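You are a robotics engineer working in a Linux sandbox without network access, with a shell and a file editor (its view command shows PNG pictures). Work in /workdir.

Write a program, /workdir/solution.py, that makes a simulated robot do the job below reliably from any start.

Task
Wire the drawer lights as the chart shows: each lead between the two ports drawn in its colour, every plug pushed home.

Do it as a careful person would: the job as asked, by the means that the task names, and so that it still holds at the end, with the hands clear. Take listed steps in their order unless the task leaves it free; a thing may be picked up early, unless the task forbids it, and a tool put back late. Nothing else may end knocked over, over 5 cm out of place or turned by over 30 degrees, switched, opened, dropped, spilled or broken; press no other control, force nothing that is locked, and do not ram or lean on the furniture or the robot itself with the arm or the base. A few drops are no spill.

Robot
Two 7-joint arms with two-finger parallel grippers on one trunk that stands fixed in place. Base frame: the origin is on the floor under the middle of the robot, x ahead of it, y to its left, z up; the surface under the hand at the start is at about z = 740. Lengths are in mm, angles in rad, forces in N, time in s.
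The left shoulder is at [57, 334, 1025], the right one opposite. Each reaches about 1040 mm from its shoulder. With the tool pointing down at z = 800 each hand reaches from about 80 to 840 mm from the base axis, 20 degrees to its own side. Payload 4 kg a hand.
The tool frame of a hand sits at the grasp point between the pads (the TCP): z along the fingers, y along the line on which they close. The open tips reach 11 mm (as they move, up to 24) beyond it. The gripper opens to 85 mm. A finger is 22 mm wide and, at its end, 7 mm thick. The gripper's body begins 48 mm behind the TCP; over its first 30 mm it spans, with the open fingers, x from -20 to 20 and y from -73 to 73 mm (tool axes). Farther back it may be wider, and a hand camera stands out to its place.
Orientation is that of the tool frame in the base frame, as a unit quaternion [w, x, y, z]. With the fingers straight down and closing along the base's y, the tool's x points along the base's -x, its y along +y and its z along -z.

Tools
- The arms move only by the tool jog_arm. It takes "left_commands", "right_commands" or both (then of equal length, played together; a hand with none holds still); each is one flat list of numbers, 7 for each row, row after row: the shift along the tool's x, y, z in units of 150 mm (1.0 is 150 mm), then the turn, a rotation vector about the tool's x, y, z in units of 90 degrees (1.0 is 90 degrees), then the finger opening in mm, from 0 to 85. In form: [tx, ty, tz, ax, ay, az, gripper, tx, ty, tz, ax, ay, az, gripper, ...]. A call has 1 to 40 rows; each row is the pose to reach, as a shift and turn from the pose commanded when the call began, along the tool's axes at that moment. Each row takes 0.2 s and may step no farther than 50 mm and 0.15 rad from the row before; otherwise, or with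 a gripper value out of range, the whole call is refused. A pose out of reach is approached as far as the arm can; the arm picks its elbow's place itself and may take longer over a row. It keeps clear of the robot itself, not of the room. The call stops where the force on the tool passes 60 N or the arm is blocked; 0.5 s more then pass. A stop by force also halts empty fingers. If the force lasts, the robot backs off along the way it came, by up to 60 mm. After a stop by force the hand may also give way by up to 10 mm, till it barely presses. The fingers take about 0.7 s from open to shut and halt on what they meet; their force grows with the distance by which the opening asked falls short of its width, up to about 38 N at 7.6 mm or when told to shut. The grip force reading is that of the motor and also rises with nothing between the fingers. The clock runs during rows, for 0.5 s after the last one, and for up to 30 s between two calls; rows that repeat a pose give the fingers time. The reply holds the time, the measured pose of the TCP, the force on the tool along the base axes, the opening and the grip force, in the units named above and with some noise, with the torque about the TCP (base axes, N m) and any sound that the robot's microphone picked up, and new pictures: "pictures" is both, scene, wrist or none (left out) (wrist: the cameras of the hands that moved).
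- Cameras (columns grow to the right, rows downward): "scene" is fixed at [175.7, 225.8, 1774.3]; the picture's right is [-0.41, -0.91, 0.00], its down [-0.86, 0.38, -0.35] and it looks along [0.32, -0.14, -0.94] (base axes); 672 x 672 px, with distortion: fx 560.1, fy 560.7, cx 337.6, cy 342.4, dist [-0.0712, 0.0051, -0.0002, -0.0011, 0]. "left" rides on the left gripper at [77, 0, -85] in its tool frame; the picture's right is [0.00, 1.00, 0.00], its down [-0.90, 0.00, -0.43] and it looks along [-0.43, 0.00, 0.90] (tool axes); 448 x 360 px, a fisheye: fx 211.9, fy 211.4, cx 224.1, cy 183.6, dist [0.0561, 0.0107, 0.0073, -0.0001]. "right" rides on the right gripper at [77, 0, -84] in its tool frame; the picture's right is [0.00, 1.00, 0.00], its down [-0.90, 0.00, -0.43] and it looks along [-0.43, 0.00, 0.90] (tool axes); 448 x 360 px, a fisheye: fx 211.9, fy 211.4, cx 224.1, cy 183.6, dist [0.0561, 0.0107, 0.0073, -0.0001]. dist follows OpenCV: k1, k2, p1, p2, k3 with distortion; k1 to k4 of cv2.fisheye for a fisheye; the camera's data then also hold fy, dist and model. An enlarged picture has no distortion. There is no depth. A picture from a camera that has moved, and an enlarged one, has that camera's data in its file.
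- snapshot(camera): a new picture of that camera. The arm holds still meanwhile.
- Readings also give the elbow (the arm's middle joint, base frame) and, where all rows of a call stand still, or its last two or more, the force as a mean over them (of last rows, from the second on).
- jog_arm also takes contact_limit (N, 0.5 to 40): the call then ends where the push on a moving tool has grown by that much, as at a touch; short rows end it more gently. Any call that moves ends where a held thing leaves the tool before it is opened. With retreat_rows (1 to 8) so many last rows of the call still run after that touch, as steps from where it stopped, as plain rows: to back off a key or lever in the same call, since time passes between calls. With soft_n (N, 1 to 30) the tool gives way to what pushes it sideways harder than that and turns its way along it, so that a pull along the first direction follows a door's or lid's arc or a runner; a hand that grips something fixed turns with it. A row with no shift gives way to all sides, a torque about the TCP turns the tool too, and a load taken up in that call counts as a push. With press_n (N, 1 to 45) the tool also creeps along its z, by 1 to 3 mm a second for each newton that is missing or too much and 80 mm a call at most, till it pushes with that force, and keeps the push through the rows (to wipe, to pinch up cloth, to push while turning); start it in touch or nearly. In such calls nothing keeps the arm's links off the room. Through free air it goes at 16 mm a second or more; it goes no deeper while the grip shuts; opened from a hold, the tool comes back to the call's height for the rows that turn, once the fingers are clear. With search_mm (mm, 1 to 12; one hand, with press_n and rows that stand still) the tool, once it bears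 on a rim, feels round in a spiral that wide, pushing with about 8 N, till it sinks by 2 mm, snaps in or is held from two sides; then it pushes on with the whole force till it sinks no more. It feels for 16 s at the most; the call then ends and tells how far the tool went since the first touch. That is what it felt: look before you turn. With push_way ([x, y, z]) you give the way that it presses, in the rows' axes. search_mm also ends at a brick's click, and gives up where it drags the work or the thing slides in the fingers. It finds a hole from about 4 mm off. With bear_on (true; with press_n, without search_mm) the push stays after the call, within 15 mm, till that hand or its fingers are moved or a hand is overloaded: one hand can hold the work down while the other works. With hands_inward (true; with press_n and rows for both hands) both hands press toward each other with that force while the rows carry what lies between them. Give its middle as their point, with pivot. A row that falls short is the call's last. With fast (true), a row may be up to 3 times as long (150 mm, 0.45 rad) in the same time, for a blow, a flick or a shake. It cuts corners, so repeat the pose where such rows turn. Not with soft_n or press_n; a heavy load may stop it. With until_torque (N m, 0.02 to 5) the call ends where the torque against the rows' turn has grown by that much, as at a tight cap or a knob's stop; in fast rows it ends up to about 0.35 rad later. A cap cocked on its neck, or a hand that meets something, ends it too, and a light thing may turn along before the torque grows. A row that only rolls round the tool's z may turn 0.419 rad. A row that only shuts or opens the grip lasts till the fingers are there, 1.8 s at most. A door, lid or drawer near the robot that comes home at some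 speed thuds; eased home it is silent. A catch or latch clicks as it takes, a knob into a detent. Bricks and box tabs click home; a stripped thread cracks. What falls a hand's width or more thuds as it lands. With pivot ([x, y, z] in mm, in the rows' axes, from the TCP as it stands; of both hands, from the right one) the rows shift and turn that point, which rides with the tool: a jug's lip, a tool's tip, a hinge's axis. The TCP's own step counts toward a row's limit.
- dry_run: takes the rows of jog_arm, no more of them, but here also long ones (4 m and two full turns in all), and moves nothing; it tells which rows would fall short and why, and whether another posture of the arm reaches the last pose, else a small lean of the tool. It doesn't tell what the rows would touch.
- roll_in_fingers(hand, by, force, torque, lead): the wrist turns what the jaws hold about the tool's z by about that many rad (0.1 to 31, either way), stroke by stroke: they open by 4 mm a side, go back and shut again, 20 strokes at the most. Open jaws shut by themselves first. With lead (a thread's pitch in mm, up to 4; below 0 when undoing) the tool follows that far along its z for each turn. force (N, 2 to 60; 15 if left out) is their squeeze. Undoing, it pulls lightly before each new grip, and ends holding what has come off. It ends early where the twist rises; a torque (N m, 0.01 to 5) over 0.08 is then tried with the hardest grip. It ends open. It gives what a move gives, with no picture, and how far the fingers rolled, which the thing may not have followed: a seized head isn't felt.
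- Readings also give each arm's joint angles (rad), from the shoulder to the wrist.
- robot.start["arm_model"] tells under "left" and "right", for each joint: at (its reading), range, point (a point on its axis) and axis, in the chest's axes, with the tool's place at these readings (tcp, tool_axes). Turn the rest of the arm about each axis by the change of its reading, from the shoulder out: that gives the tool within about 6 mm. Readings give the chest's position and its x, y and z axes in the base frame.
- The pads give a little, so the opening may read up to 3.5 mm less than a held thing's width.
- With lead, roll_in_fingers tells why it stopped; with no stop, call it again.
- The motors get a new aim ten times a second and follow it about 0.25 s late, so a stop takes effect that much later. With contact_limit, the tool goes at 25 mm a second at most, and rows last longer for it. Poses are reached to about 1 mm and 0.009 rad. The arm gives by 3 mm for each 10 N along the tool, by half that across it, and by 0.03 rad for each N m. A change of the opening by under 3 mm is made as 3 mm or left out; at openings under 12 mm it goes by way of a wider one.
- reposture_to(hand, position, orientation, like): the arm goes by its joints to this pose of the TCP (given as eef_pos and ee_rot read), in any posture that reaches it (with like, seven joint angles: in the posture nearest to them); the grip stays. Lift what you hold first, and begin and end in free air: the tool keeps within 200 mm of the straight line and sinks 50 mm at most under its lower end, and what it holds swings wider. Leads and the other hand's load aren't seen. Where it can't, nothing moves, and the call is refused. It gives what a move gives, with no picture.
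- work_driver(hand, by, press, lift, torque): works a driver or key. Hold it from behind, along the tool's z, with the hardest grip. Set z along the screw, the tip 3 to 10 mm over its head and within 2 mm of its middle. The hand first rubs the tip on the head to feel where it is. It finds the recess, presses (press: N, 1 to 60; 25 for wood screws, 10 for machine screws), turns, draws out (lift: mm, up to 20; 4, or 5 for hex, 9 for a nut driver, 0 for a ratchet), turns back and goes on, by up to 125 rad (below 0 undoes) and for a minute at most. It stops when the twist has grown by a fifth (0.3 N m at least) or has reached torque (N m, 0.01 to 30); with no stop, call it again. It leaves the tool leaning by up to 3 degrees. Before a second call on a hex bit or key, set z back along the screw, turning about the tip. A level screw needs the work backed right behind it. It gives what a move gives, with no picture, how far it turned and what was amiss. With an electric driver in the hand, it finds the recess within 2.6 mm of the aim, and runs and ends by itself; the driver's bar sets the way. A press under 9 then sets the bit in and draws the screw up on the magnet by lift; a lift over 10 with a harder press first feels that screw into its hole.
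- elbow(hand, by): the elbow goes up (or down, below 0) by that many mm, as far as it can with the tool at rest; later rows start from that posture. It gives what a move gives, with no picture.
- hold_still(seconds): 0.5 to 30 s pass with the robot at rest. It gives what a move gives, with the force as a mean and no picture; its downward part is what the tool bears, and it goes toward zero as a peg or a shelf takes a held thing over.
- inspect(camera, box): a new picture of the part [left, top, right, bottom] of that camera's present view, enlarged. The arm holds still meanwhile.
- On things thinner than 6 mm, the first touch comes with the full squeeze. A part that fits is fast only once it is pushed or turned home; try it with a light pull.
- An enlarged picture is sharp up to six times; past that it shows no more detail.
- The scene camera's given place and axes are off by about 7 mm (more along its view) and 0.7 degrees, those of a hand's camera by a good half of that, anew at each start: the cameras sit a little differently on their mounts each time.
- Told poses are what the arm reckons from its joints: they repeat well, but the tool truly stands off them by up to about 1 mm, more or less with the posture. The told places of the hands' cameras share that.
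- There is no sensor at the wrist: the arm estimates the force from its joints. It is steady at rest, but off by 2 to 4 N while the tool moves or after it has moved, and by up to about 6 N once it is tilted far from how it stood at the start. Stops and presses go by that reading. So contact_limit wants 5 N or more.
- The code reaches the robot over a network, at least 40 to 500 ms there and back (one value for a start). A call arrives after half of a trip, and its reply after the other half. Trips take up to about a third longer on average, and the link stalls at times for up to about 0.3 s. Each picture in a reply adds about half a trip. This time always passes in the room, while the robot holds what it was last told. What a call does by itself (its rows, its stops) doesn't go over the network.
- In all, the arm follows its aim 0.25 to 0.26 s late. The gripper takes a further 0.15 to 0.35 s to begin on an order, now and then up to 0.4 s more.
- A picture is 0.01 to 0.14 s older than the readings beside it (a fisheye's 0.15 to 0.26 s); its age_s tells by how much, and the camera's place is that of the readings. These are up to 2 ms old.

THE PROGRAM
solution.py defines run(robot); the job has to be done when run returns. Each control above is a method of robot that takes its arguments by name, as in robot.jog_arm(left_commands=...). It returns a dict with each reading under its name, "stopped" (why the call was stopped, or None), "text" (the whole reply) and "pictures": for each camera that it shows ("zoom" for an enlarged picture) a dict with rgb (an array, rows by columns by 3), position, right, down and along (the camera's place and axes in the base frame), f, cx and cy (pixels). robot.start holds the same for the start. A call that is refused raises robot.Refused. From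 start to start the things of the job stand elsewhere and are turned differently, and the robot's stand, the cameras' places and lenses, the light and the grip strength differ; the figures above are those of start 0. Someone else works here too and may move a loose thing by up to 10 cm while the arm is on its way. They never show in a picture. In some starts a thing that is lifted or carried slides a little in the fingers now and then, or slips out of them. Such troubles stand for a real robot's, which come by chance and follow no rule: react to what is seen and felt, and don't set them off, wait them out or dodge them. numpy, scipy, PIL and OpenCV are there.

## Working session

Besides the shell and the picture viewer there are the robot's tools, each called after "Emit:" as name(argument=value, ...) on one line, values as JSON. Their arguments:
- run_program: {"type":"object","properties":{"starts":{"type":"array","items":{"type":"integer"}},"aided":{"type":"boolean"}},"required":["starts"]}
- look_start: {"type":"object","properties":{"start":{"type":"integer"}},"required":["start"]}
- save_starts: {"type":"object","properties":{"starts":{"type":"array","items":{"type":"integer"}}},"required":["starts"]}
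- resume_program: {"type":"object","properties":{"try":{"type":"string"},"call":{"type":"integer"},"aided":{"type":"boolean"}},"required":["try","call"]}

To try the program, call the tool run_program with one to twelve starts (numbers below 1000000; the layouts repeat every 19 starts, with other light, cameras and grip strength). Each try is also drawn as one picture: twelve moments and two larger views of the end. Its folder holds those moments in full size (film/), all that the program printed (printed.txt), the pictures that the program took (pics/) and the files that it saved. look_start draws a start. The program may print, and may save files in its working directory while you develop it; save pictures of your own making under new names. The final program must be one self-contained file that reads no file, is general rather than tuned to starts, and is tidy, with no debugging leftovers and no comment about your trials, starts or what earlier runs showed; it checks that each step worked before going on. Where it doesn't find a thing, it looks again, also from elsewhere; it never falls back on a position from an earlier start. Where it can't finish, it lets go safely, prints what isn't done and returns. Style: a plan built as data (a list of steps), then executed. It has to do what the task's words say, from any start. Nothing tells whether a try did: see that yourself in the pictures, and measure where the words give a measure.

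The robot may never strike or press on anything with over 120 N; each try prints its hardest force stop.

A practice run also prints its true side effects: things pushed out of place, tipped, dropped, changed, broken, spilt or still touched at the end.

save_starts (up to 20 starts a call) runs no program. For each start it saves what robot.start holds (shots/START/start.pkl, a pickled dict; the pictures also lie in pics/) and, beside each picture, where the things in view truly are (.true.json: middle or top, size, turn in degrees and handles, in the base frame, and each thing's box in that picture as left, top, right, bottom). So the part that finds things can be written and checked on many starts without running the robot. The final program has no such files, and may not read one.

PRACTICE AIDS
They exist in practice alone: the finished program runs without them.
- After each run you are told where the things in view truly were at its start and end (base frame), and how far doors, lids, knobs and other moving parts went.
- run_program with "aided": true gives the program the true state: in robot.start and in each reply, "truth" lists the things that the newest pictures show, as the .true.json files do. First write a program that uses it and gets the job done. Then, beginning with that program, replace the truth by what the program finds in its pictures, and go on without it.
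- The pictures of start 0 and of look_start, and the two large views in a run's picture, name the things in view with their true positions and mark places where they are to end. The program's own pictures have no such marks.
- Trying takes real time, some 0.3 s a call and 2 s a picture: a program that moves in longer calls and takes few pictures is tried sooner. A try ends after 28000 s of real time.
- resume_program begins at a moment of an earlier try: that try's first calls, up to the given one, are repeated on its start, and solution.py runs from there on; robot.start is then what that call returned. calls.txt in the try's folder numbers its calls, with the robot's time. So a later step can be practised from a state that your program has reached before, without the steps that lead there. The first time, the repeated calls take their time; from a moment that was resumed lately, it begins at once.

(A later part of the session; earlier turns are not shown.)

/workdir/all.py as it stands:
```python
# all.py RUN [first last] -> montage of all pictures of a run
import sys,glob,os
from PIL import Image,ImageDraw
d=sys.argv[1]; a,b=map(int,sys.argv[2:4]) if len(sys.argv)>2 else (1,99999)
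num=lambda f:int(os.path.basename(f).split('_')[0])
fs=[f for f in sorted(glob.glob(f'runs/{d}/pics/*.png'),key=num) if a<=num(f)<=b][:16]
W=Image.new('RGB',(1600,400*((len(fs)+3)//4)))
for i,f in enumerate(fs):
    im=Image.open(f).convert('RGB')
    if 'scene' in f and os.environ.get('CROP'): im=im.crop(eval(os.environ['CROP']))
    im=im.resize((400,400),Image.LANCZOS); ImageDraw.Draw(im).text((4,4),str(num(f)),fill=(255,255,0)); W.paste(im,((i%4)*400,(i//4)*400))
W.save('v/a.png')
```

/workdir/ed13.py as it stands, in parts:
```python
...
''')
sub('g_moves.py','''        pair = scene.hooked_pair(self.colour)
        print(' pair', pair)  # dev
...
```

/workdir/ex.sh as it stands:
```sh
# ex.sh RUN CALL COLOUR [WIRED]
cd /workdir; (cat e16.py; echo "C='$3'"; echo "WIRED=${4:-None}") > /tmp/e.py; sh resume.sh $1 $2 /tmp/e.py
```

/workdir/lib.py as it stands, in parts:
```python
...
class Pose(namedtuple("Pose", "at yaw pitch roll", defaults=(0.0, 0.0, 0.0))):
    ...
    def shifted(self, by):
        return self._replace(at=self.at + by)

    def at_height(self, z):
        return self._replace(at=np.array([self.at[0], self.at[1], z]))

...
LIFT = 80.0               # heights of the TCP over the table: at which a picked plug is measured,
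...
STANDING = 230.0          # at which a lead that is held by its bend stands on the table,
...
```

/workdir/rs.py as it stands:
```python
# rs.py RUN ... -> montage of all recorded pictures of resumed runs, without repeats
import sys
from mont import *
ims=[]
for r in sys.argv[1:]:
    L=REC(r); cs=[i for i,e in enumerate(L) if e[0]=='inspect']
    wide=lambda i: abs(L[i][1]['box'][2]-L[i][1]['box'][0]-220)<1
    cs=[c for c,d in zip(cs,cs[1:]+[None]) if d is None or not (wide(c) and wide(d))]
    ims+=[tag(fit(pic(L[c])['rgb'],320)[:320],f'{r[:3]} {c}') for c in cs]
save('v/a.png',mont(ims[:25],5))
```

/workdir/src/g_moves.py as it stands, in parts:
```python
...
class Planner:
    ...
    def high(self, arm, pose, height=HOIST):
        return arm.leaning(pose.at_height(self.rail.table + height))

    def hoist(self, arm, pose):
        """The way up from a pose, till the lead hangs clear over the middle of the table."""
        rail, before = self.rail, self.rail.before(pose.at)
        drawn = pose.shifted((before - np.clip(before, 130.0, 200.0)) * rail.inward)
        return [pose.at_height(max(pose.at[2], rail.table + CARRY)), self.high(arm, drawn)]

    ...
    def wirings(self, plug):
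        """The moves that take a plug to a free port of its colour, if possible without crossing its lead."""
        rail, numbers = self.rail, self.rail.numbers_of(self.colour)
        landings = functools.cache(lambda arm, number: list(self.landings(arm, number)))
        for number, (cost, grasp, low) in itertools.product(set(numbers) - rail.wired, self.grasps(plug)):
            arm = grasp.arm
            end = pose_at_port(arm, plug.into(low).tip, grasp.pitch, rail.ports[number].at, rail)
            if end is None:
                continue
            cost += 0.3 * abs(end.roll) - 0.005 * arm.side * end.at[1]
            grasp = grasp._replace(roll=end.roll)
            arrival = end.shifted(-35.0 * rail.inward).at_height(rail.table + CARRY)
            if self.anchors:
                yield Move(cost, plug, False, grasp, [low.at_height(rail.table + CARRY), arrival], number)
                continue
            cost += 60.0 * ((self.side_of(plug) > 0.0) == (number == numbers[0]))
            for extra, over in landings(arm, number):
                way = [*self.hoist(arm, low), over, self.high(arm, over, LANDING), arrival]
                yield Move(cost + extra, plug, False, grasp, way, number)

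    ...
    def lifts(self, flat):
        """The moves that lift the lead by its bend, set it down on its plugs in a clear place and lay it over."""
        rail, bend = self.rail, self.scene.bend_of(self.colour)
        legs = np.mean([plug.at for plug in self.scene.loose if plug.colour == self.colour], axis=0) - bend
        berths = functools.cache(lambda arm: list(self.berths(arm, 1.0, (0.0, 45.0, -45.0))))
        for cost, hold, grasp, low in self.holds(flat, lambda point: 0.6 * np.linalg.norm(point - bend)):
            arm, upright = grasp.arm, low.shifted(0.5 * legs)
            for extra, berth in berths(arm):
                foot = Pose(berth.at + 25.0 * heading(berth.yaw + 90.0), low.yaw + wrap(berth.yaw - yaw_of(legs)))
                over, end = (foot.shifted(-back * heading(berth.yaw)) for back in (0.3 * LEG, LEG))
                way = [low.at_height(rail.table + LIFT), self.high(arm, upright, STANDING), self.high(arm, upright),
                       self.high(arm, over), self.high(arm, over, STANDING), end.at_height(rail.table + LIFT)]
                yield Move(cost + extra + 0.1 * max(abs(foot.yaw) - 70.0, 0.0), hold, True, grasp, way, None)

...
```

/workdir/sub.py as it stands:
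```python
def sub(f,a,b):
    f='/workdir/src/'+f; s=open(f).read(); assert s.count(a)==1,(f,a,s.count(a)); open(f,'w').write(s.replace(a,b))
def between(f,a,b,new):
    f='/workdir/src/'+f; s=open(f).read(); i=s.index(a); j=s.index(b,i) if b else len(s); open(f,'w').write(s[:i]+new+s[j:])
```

View /workdir/v/a.png

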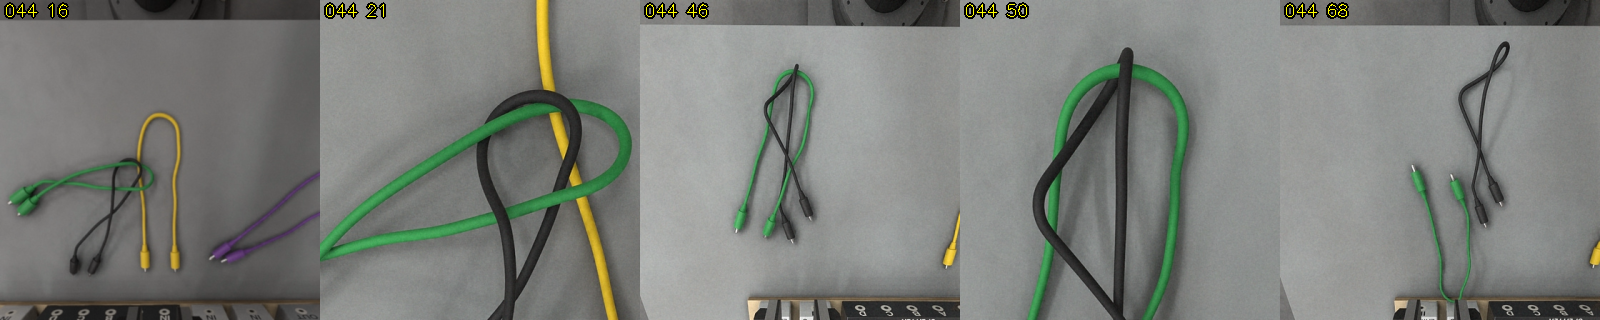

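```bash
cd /workdir && python - <<'EOF'
from sub import *
sub('g_moves.py','''            arm, upright = grasp.arm, low.shifted(0.5 * legs)
''','''            arm = grasp.arm
            top = self.hoist(arm, low.shifted(0.5 * legs))[-1]
''')
sub('g_moves.py','''                way = [low.at_height(rail.table + LIFT), self.high(arm, upright, STANDING), self.high(arm, upright),
                       self.high(arm, over), self.high(arm, over, STANDING), end.at_height(rail.table + LIFT)]''','''                way = [low.at_height(rail.table + LIFT), self.high(arm, top, STANDING), top, self.high(arm, over),
                       self.high(arm, over, STANDING), end.at_height(rail.table + LIFT)]''')
EOF
sh ex.sh 034_start121 110 red
```

```text
(no output)
```

Emit:
resume_program(try="034_start121", call=110)

```text
start 121: the program ran to its end; ended at 248 s after 36 calls; force stops 0; side effects: none; picture: runs/045_start121/film.png
truly, at the start (base frame, mm): orange lead middle [400.0, 241.0, 743.0]; orange plug middle [506.0, 260.0, 746.0], turned -88.0 degrees; orange plug middle [508.0, 214.0, 746.0], turned -88.0 degrees; red lead middle [303.0, 451.0, 743.0]; red plug middle [346.0, 550.0, 746.0], turned -39.0 degrees; red plug middle [392.0, 521.0, 746.0], turned -41.0 degrees; yellow lead middle [305.0, -1.0, 743.0]; yellow plug middle [412.0, 24.0, 746.0], turned -89.0 degrees; yellow plug middle [413.0, -22.0, 746.0], turned -89.0 degrees; blue lead middle [318.0, 381.0, 744.0]; blue plug middle [421.0, 328.0, 746.0], turned -124.0 degrees; blue plug middle [390.0, 314.0, 746.0], turned -114.0 degrees; green lead middle [402.0, -258.0, 743.0]; green plug middle [494.0, -200.0, 746.0], turned -70.0 degrees; green plug middle [510.0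, -243.0, 746.0], turned -70.0 degrees; purple lead middle [339.0, 161.0, 743.0]
truly, at the end (base frame, mm): orange lead middle [400.0, 241.0, 743.0]; orange plug middle [506.0, 260.0, 746.0], turned -88.0 degrees; orange plug middle [508.0, 214.0, 746.0], turned -88.0 degrees; red lead middle [337.0, 607.0, 745.0]; red plug middle [443.0, 627.0, 747.0], turned 96.0 degrees; red plug middle [442.0, 603.0, 747.0], turned 92.0 degrees; yellow lead middle [305.0, -1.0, 743.0]; yellow plug middle [412.0, 24.0, 746.0], turned -89.0 degrees; yellow plug middle [413.0, -22.0, 746.0], turned -89.0 degrees; blue lead middle [385.0, 515.0, 743.0]; blue plug middle [389.0, 410.0, 747.0], turned 171.0 degrees; blue plug middle [367.0, 408.0, 747.0], turned 180.0 degrees; green lead middle [402.0, -258.0, 743.0]; green plug middle [494.0, -200.0, 746.0], turned -70.0 degrees; green plug middle [510.0, -243.0, 746.0], turned -70.0 degrees; purple lead middle [339.0, 161.0, 743.0]
```

```bash
cd /workdir && cut -c1-400 runs/045_start121/dev.txt; python rs.py 045_start121
```

```text
[1] STEP part
[5]  find red 536 [(347.0, 550.0, 50, 1.35, 0.0, 0.0), (393.0, 521.0, 50, 1.34, 0.0, 0.0)]
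[5]   bends red blue 38 85
[8]   bends red blue 36 90
[11]  find red 537 [(347.0, 551.0, 50, 1.35, 0.0, 0.0), (392.0, 521.0, 50, 1.34, 0.0, 0.0)]
[11]   bends red blue 37 88
[14]   bends red blue 38 88
[15]  take red cable [293. 397. 746.] left [ 53. -12.   0.] port None cost 31 clock 171.0 [(355.0, 472.0, 970.0, 53.0, 0.0, -0.0), (355.0, 472.0, 1190.0, 53.0, 0.0, -0.0), (419.0, 613.0, 1190.0, -1.0, 0.0, 0.0), (419.0, 613.0, 970.0, -1.0, 0.0, 0.0), (289.0, 613.0, 820.0, -1.0, 0.0, 0.0)]
[23]   pinch [294. 399. 746.] 58 underfoot 0 [ 0.5 -0.9  0.5] [-1.3, 0.4, 1.2] 13.5
[24]   opening 3.2
[26]   carried True [288. 612. 821.] [-1.0, 0.1, -0.2] 3.2
[28]   laid down [289. 613. 767.] -1
[33] part: again
[36]  find red 615 [(443.0, 603.0, 0, 1.35, 0.0, 88.0), (445.0, 627.0, 10, 1.33, 0.0, 101.0), (334.0, 608.0, -180, 1.0, 0.0, 0.0)]
[36]   bends red black 787 86
```

View /workdir/v/a.png

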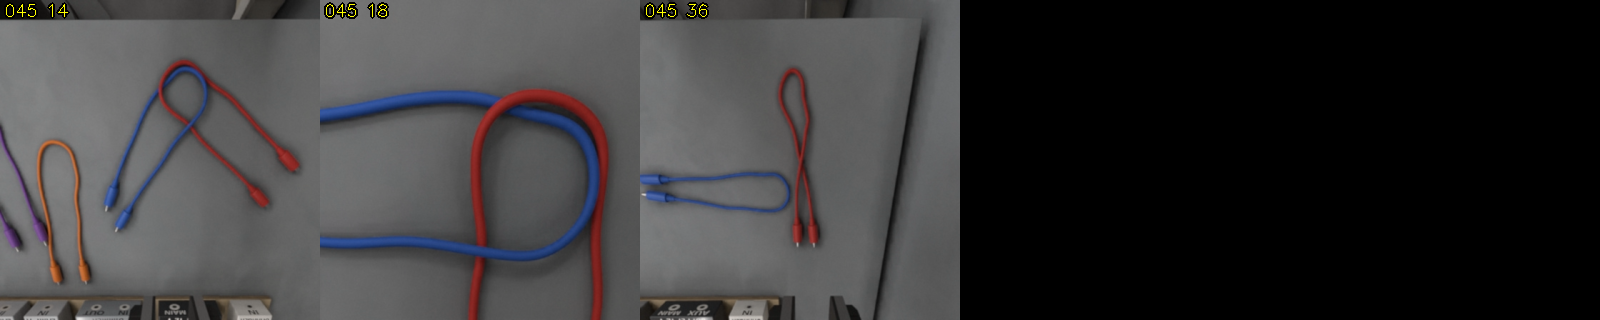

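```bash
cd /workdir && python all.py 038_start1930 626 724
```

```text
(no output)
```

View /workdir/v/a.png

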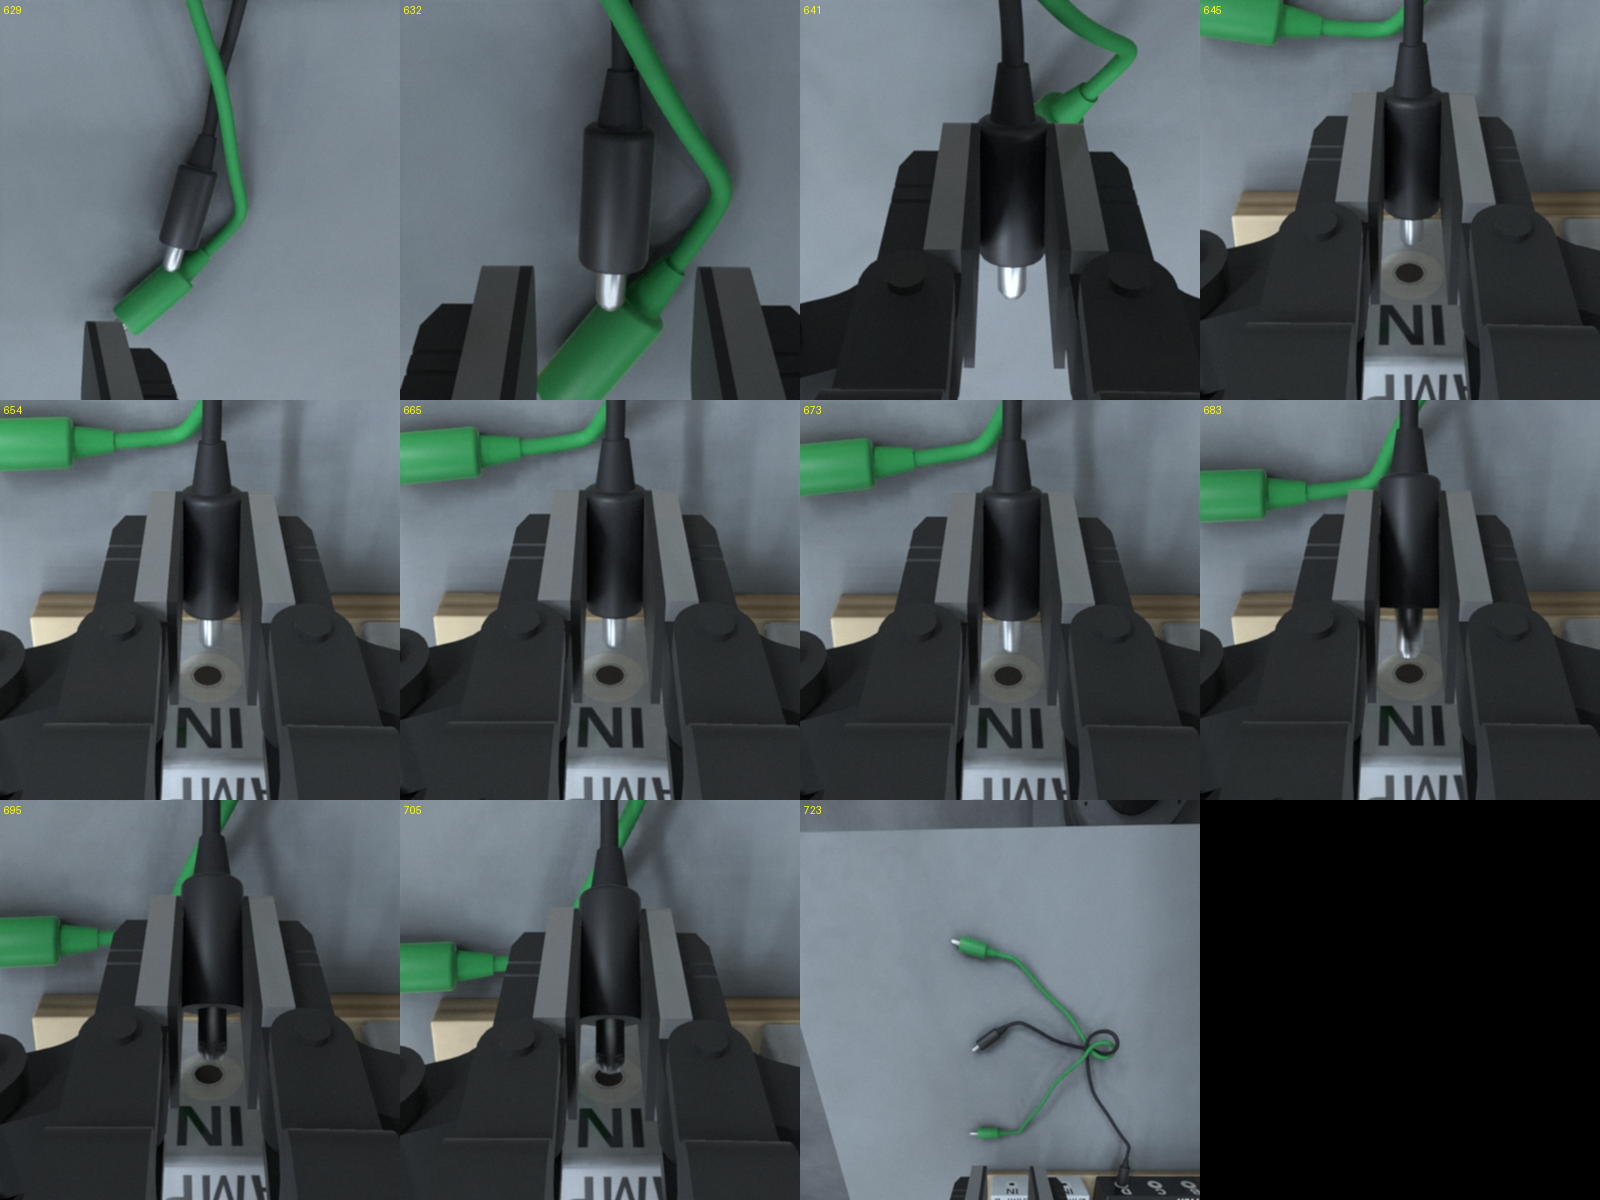

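```bash
cd /workdir && ls && wc -l src/* && cat build.sh final.sh && md5sum solution.py final_037.py
```

```text
all.py
base.py
build.sh
calls.py
dev_rec.py
e1.py
e10.py
e11.py
e12.py
e13.py
e14.py
e15.py
e16.py
e2.py
e3.py
e4.py
e5.py
e6.py
e7.py
e8.py
e9.py
ed1.py
ed10.py
ed11.py
ed12.py
ed13.py
ed2.py
ed3.py
ed4.py
ed5.py
ed6.py
ed7.py
ed8.py
ed9.py
ex.sh
final.sh
final_037.py
lay.py
lib.py
lint.py
mont.py
ov.py
pics
resume.sh
rs.py
runs
sh.py
sh2.py
shm.py
shots
solution.py
src
src_015
src_018
src_022
src_029
src_034
src_036
st.py
start0
sub.py
t1.py
t10.py
t11.py
t12.py
t13.py
t14.py
t15.py
t16.py
t17.py
t18.py
t19.py
t2.py
t3.py
t4.py
t5.py
t6.py
t7.py
t8.py
t9.py
tr.py
v
x1.py
x2.py
x3.py
x4.py
x5.py
x6.py
x7.py
  139 src/a_head.py
  182 src/b_arm.py
  207 src/c_ports.py
   76 src/d_colour.py
  206 src/e_plugs.py
  254 src/f_hand.py
  236 src/g_moves.py
  416 src/h_job.py
 1716 total
cd /workdir; cat src/[a-h]_*.py > lib.py; cat src/[a-h]_*.py $1 dev_rec.py > solution.py; python -c "import ast;ast.parse(open('solution.py').read())"
cd /workdir; cat src/[a-h]_*.py | grep -v '# dev$' > solution.py; python lint.py solution.py
d4e787727483e3e39eaa00c13c3bdd35  solution.py
5ecc3949b748e6570ea54aa1c61d2576  final_037.py
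```

```bash
cd /workdir && cat src/h_job.py
```

```text
# ---------------------------------------------------------------- the scene

class Scene:
    """The arms and what they have seen."""

    def __init__(self, robot):
        self.left, self.right = self.arms = [Arm(robot, "left"), Arm(robot, "right")]
        self.Refused = robot.Refused
        self.rail = None
        self.holes = {}           # arm name: the ports that this arm's camera saw
        self.order = []           # the leads, in the order in which they are wired
        self.loose = []           # the loose plugs, as last seen
        self.cables = {colour: np.zeros((0, 3)) for colour in COLOURS}    # points that each lead covers
        self.earlier = dict(self.cables)                                  # the same, before a lead went to its port
        self.snags = Counter()    # how often each lead was held back
        self.tangles = Counter()  # how often each lead took another along
        self.hooks = Counter()    # how often each lead was found hooked into another
        self.riders = []          # a lead that was taken along, once for each try to draw it out
        self.failures = []        # plugs and places on cables that could not be taken
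        self.doubtful = set()     # ports at which a push was broken off
        self.in_hand = None       # the colour of the lead that was taken last
        self.laid = Plug(None, np.zeros(3), UP)    # where a lead was put down last

    def use(self, arm):
        """Get the other arm out of the way."""
        for other in self.arms:
            if other is not arm:
                other.park()
        return arm

    def arm_for(self, along):
        return self.use(self.left if along > 0.0 else self.right)

    def ready_arms(self):
        for arm in self.arms:
            arm.travel(arm.home)
        for arm in self.arms:
            arm.take_working_posture()

    def clear_hands(self):
        for arm in self.arms:
            arm.park()

    def calibrate(self, arm, stride):
        """Find the ports with this arm's camera, and the table's height with its fingertips."""
        sightings = survey_rail(self.use(arm), stride)
        self.rail = rail = Rail(calibrate(arm, *sightings))
        flat = self.look_over(arm.side * 150.0)
        covered = cv2.GaussianBlur(np.max(list(flat.shares.values()), axis=0), (0, 0), 15.0)
        cost = (covered + (rail.before(flat.points) < 45.0) + ~flat.seen
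                + 1e-4 * np.linalg.norm(flat.points - rail.place(60.0, arm.side * 150.0, 0.0), axis=-1))
        spot = Pose(flat.points[np.unravel_index(cost.argmin(), cost.shape)], rail.yaw)
        arm.travel(spot.at_height(rail.table + FINGERTIP + 18.0), grip=0.0)
        if arm.feel_along([spot.at_height(rail.table + FINGERTIP - 10.0)], 6.0, step=1.5):
            raise Trouble("the table was not felt")
        table = arm.pose.at[2] - FINGERTIP
        arm.move(spot.at_height(table + 120.0), grip=NARROW)
        print(arm.name, 'table seen', self.rail.table.round(1), 'felt', table.round(1), arm.mount.round(2))  # dev
        if abs(table - rail.table) > 5.0:
            raise Trouble("the fingers met something other than the table")
        self.holes[arm.name] = calibrate(arm, *sightings, table + PORT_HEIGHT)
        print(arm.name, 'mount', arm.mount.round(2), np.array(sorted(self.holes[arm.name], key=lambda p: -p[1])).round(1).T)  # dev

    def read_chart(self):
        """Join the ports that the two cameras saw and give each the colour that the chart shows."""
        seen = []
        for name, hole in sorted(((name, hole) for name, holes in self.holes.items() for hole in holes),
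                                 key=lambda sighting: -sighting[1][1]):
            if not seen or any(np.linalg.norm(hole - other) > 10.0 for other in seen[-1].values()):
                seen.append({})
            seen[-1][name] = hole
        holes = [np.mean(list(places.values()), axis=0) for places in seen]
        self.rail = rail = Rail(holes)
        middle = (rail.along(holes[0]) + rail.along(holes[-1])) / 2.0
        for shift, distance in ((0, 450), (-90, 430), (90, 430), (0, 520), (-170, 480), (170, 480)):
            arm = self.arm_for(middle + shift - 120.0)
            chart = rail.place(-200.0, middle + shift, 130.0)
            arm.travel(arm.facing(chart, distance, Pose(None, rail.yaw, 35.0), dip=-8.0), grip=85.0)
            order = chart_order(arm.zoom_ahead(-120, -154, 120, 86))
            print('chart', len(holes), order)  # dev
            if len(order) == len(holes):
                rail.ports = [Port(*port) for port in zip(holes, order, seen)]
                return
        raise Trouble(f"no chart with {len(holes)} ports was found")

    def plugs_on(self, flat, colour, least):
        """The plugs of a colour that a map shows on the table, each with its score."""
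        wired = [flat.seeming_place(anchor - 20.0 * self.rail.inward) for anchor in self.rail.anchors_of(colour)]
        return [(plug, score) for plug, score in find_plugs(flat, colour, least)
                if flat.shows(plug.at) and self.rail.before(plug.at) > 20.0
                and all(np.linalg.norm(plug.at - place) > 25.0 for place in wired)]

    def look_over(self, along, before=125.0):
        """Map the table from above and bring what is known of the leads up to date."""
        arm, rail = self.arm_for(along), self.rail
        pose = Pose(rail.place(before, along, 245.0), rail.yaw)
        while arm.overreach(pose):
            pose = pose.shifted(10.0 * unit((arm.home.at + [60.0, 0.0, 0.0] - pose.at) * [1.0, 1.0, 0.0]))
        arm.travel(pose, grip=NARROW)
        view = arm.zoom_ahead(-110, -184, 110, 36)
        flat = TableMap(view, rail, rail.place(175.0, along, BARREL_RADIUS), rail.yaw, 190, 200)
        elsewhere, self.loose = [plug for plug in self.loose if not flat.shows(plug.at)], []
        for colour, known in self.cables.items():
            seen = [plug for plug, _ in self.plugs_on(flat, colour, 1.05)]
            self.loose += (seen + [plug for plug in elsewhere if plug.colour == colour])[:2]
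            self.cables[colour] = np.vstack([known[~flat.holds(known)], flat.covered_by(colour)])
        return flat

    def stations(self, shift=0.0):
        """Places along the rail from which the whole table is seen."""
        first, last = (self.rail.along(self.rail.ports[n].at) for n in (0, -1))
        return np.clip(np.linspace(first - 20.0, last + 20.0, 4) + shift, last - 100.0, first + 60.0)

    def map_leads(self):
        """See where the leads lie, and order them so that the fewest must be moved from under others."""
        rail = self.rail
        for along in self.stations():
            self.look_over(along)
        colours = list(dict.fromkeys(port.colour for port in rail.ports))
        middle = rail.along(rail.origin)

        @functools.cache
        def removal(colour, earlier):
            return max((1.0 - 0.001 * abs(rail.along(plug.at) - middle) for plug in self.loose
                        if plug.colour == colour and rail.covered(plug.at, earlier)), default=0.0)

        self.order = list(min(itertools.permutations(colours),
                              key=lambda order: sum(removal(c, frozenset(order[:k])) for k, c in enumerate(order))))
        print('loose', [(p.colour, *p.at[:2].round().tolist(), round(p.yaw)) for p in self.loose], self.order)  # dev

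    def expect(self, colour, points):
        """Note that a lead has been moved, and about where a loose plug of it now lies."""
        self.loose = [plug for plug in self.loose if plug.colour != colour]
        self.loose += [Plug(colour, np.array([*point[:2], self.rail.table]), self.rail.inward) for point in points]
        self.cables[colour] = np.zeros((0, 3))

    def contact(self, colour, other):
        return count_near(self.cables[colour], self.cables[other], 6.0)

    def bend_of(self, colour):
        """Where a loose lead turns back, farthest from its plugs; None if that is not known."""
        plugs, points = [plug.at for plug in self.loose if plug.colour == colour], self.cables[colour]
        if self.rail.anchors_of(colour) or not plugs or not len(points):
            return None
        spans = np.linalg.norm(points[:, None] - plugs, axis=2)
        shadows = KDTree([plug.at for plug in self.loose]).query(points)[0] < 30.0
        depth = spans.min(axis=1) * (spans.max(axis=1) < LEG + 30.0) * ~shadows
        return points[depth >= depth.max() - 8.0].mean(axis=0)

    def hooked(self, colour, other, distance):
        """Whether two loose leads seem hooked: they touch much, and their bends lie within that distance."""
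        bends = self.bend_of(colour), self.bend_of(other)
        if other == colour or any(bend is None for bend in bends):
            return False
        print('  bends', colour, other, round(np.linalg.norm(bends[0] - bends[1])), self.contact(colour, other)) if self.contact(colour, other) > 25 else 0  # dev
        least = 25 if self.tangles[colour] or self.tangles[other] else 65
        return self.contact(colour, other) > least and np.linalg.norm(bends[0] - bends[1]) < distance

    def taken_along(self, colour):
        """The loose leads that have moved since this one was taken, and now touch it."""
        return [other for other in self.order if not self.rail.anchors_of(other) and self.contact(other, colour) > 10
                and len(self.cables[other]) - count_near(self.cables[other], self.earlier[other], 20.0) > 200]

    def in_the_way(self, colour):
        """The loose leads whose plugs would end up under this one."""
        return [plug.colour for plug in self.loose if plug.colour != colour
                and not self.rail.anchors_of(plug.colour) and self.rail.covered(plug.at, [colour])]

    def failed_at(self, plug):
        return sum(other.colour == plug.colour and np.linalg.norm(other.at - plug.at) < 20.0
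                   for other in self.failures)

    def find(self, colour):
        """The loose plugs of a colour and a map that shows them.  They are looked for where they should be,
        then everywhere, from other places and less strictly.  If none shows, the best map of the cable is given."""
        rail, fullest = self.rail, None
        known = [rail.along(plug.at) for plug in self.loose if plug.colour == colour]
        tied = [rail.along(anchor) for anchor in rail.anchors_of(colour)]
        expected = np.mean(known or tied or [0.0])
        for shift, before, least in ((0.0, 125.0, 1.05), (90.0, 70.0, 0.85), (-90.0, 170.0, 0.85)):
            places = sorted(self.stations(shift), key=lambda along: abs(along - expected))
            for along in [expected + shift / 3.0] + [a for a in places if not tied or abs(a - tied[0]) < 400.0]:
                flat = self.look_over(along, before)
                found = self.plugs_on(flat, colour, 0.85)
                print(' find', colour, round(along), [(*p.at[:2].round().tolist(), round(p.yaw), round(s, 2), *np.round(flat.clutter(p)).tolist()) for p, s in found])  # dev
                if found and found[0][1] > least:
                    return [plug for plug, score in found[:3] if score > found[0][1] - 0.25], flat
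                fullest = max(fullest or flat, flat, key=lambda flat: flat.shares[colour].sum())
        return [], fullest


# ---------------------------------------------------------------- the steps

HOME_GAP = 1.0            # a plug that seems to stand out farther than this is not home


def look_at_port(scene, number):
    """How far the plug stands out of this port, seen from above it; None if no plug is seen there."""
    rail, port = scene.rail, scene.rail.ports[number]
    arm = scene.arm_for(rail.along(port.at))
    for aside in (0.0, 45.0 * arm.side):
        above = port.place_for(arm) - 70.0 * rail.inward + aside * rail.leftward + 160.0 * UP
        poses = [Pose(None, rail.yaw, pitch).putting(arm.camera_at, above) for pitch in (5.0, 15.0, 25.0)]
        arm.travel(min(poses, key=arm.overreach), grip=NARROW)
        gap = gap_at_port(arm, port.colour, port.place_for(arm), rail)
        if gap is not None:
            return gap
    return None


def reach_into_port(scene, number, gap=0.0):
    rail, port = scene.rail, scene.rail.ports[number]
    arm = scene.arm_for(rail.along(port.at))
    lean = pose_at_port(arm, USUAL_TIP, 0.0, port.at, rail)
    scene.in_hand = port.colour
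    return take_in_port(arm, port.colour, port.place_for(arm), gap, lean.roll if lean else -24.0 * arm.side, rail)


def check_port(scene, number):
    """See that a wired port holds its plug all the way home.  In doubt feel for it and push again."""
    rail, port = scene.rail, scene.rail.ports[number]
    if number not in rail.wired:
        raise Trouble("it has no plug yet")
    for pushes in range(3):
        gap = look_at_port(scene, number)
        if (pushes > 0 if gap is None else gap < HOME_GAP):
            return
        push = reach_into_port(scene, number, gap or 0.0)
        if not grips_barrel(push.arm):
            rail.wired.discard(number)
            push.let_go()
            raise Trouble(f"the {port.colour} plug has come out")
        push.drive()
        push.let_go()
    raise Trouble(f"the {port.colour} plug does not go home")


def unplug(scene, number):
    """Pull a plug out of its port and put it aside."""
    push = reach_into_port(scene, number)
    scene.rail.wired.discard(number)
    scene.doubtful.add(number)
    push.go_to(-30.0, 2.0)
    print('  pulled', push.depth, push.arm.reading('contact_force'), push.arm.reading('opening'), push.arm.heard)  # dev
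    recover(scene)


def set_free(scene, colour):
    """Free a lead that is caught: pull its own plug, or else one of the wired lead that it touches most."""
    contacts = {number: scene.contact(colour, scene.rail.ports[number].colour) for number in scene.rail.wired}
    print(' set free', colour, contacts)  # dev
    if any(contacts.values()):
        unplug(scene, max(contacts, key=contacts.get))


def put_down(scene, arm):
    lay_down(arm, scene.rail)
    scene.laid = Plug(scene.in_hand, arm.aim.at_height(scene.rail.table).at, heading(arm.aim.yaw))
    scene.expect(scene.in_hand, [arm.aim.at])
    scene.look_over(scene.rail.along(arm.aim.at))


def carry(scene, arm, way):
    """Take what the fingers hold along a way.  If it is held back, bring it back and put it down."""
    start, colour = arm.aim, scene.in_hand
    free = arm.feel_along(way, SNAG)
    print('  carried', free, arm.pose.at.round(), arm.reading('contact_force'), arm.reading('opening'))  # dev
    if arm.reading("opening") < EMPTY:
        raise Trouble(f"the {colour} lead has slipped out of the fingers")
    if not free:
        scene.snags[colour] += 1
        arm.feel_along([arm.leaning(start.at_height(arm.aim.at[2]))], SNAG)
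        put_down(scene, arm)
        raise Trouble(f"the {colour} lead is caught")


def move_lead(scene, colour, wiring):
    """Take a lead and plug it in, if that is wanted and can be done; else put it aside.  Tells which it was."""
    if scene.snags[colour] >= PATIENCE:
        scene.snags[colour] = 0
        set_free(scene, colour)
    move = Planner(scene, colour).choose(wiring)
    rail, arm = scene.rail, move.grasp.arm
    print(' take', move.target.colour, 'cable' * move.by_cable, move.target.at.round(), arm.name, np.round(move.grasp[1:]), 'port', move.number, 'cost', round(move.cost), 'clock', arm.reply['clock'], [(*p.at.round().tolist(), *np.round(p[1:]).tolist()) for p in move.way[1:]])  # dev
    scene.in_hand = move.target.colour
    scene.failures.append(move.target)
    held = (pinch_cable if move.by_cable else pick)(move.grasp, move.target, rail)
    carry(scene, arm, move.way)
    if move.number is None:
        put_down(scene, arm)
        return False
    scene.expect(colour, [] if rail.anchors_of(colour) else [move.way[-2].at - HANG * rail.inward])
    port = rail.ports[move.number].place_for(arm)
    scene.doubtful.add(move.number)
    insert(move.grasp, held, port, rail)
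    scene.doubtful.discard(move.number)
    scene.failures, scene.snags[colour] = [], 0
    rail.wired.add(move.number)
    gap = gap_at_port(arm, colour, port, rail)
    if gap is None or gap > HOME_GAP:
        check_port(scene, move.number)
    return True


def clear_span(scene, colour):
    """Move the loose leads away that this one would trap."""
    scene.order.sort(key=lambda other: other != colour and not scene.rail.anchors_of(other))
    for moves in itertools.count():
        scene.look_over(np.mean(scene.rail.span_of(colour)))
        others = scene.in_the_way(colour)
        if not others:
            return
        if moves == 3:
            raise Trouble("leads are still in the way")
        move_lead(scene, others[0], wiring=False)


def plug_in(scene, colour, count):
    """Go on with a lead until so many of its plugs are home."""
    rail = scene.rail
    for number in scene.doubtful.intersection(rail.numbers_of(colour)):
        if look_at_port(scene, number) is not None:
            rail.wired.add(number)
            check_port(scene, number)
        scene.doubtful.discard(number)
    while len(rail.anchors_of(colour)) < count:
        scene.earlier = dict(scene.cables)
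        if not move_lead(scene, colour, wiring=True):
            raise Trouble("the lead had to be moved to a better place first")


def begin_lead(scene, colour):
    """Plug in one end of a lead.  If another lead rides along, the two are curled round each other and must not be
    pulled tight: the end is unplugged again, the rider is drawn out, and the lead is taken by its other end."""
    rail = scene.rail
    if scene.riders:
        move_lead(scene, scene.riders.pop(), wiring=False)
        scene.riders = []
    plug_in(scene, colour, 1)
    scene.look_over(np.mean(rail.span_of(colour)))
    riders = scene.taken_along(colour)
    if riders and scene.tangles[colour] <= PATIENCE:
        scene.tangles[colour] += 1
        unplug(scene, min(rail.wired.intersection(rail.numbers_of(colour))))
        scene.failures.append(scene.laid)
        scene.riders = riders[:1] * 3
        raise Trouble(f"the {riders[0]} lead came along with it")


def recover(scene):
    """Lay down whatever is held and lift the hands off the work."""
    for arm in scene.arms:
        if scene.in_hand and arm.grip == 0.0 and arm.reading("opening") > EMPTY:
            ways = Planner(scene, scene.in_hand).ways_aside(arm, arm.pose)
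            carry(scene, arm, min(ways, key=lambda option: option[0])[1])
            put_down(scene, arm)
        elif arm.aim.at[2] < TABLE_Z + 115.0:
            rise_clear(arm)


# ---------------------------------------------------------------- the plan

Step = namedtuple("Step", "what action arguments tries")


def survey_plan(scene, attempt):
    stride = 110.0 - 25.0 * attempt
    return [Step("finding the ports with the left hand", Scene.calibrate, (scene.left, stride), 3),
            Step("finding the ports with the right hand", Scene.calibrate, (scene.right, stride), 3),
            Step("reading the chart", Scene.read_chart, (), 1),
            Step("finding the leads", Scene.map_leads, (), 2)]


def wiring_plan(scene):
    plan = []
    for colour in scene.order:
        if len(scene.rail.anchors_of(colour)) < 2:
            plan += [Step(f"making room for the {colour} lead", clear_span, (colour,), 7),
                     Step(f"the first {colour} plug", begin_lead, (colour,), 14),
                     Step(f"the second {colour} plug", plug_in, (colour, 2), 10)]
    return plan + [Step(f"port {number + 1} from the left ({port.colour})", check_port, (number,), 2)
                   for number, port in enumerate(scene.rail.ports)]


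def execute(scene, plan, skip_failed=False):
    """Run the steps in order, each until it works or its tries are used up.  Returns those not done."""
    undone = []
    for step in plan:
        print('STEP', step.what)  # dev
        for _ in range(step.tries * (skip_failed or not undone)):
            try:
                step.action(scene, *step.arguments)
                break
            except (Trouble, scene.Refused) as trouble:
                print(f"{step.what}: {trouble}")
                with contextlib.suppress(Trouble, scene.Refused):
                    recover(scene)
        else:
            undone.append(step.what)
    return undone


def run(robot):
    scene = Scene(robot)
    execute(scene, [Step("readying the arms", Scene.ready_arms, (), 2)])
    for attempt in range(3):
        undone = execute(scene, survey_plan(scene, attempt))
        if not undone:
            break
    for _ in range(0 if undone else 3):
        undone = execute(scene, wiring_plan(scene), skip_failed=True)
        if not undone:
            break
    undone += execute(scene, [Step("clearing the hands", Scene.clear_hands, (), 3)])
    print("Not done: " + "; ".join(undone) if undone else "All leads are wired.")
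```

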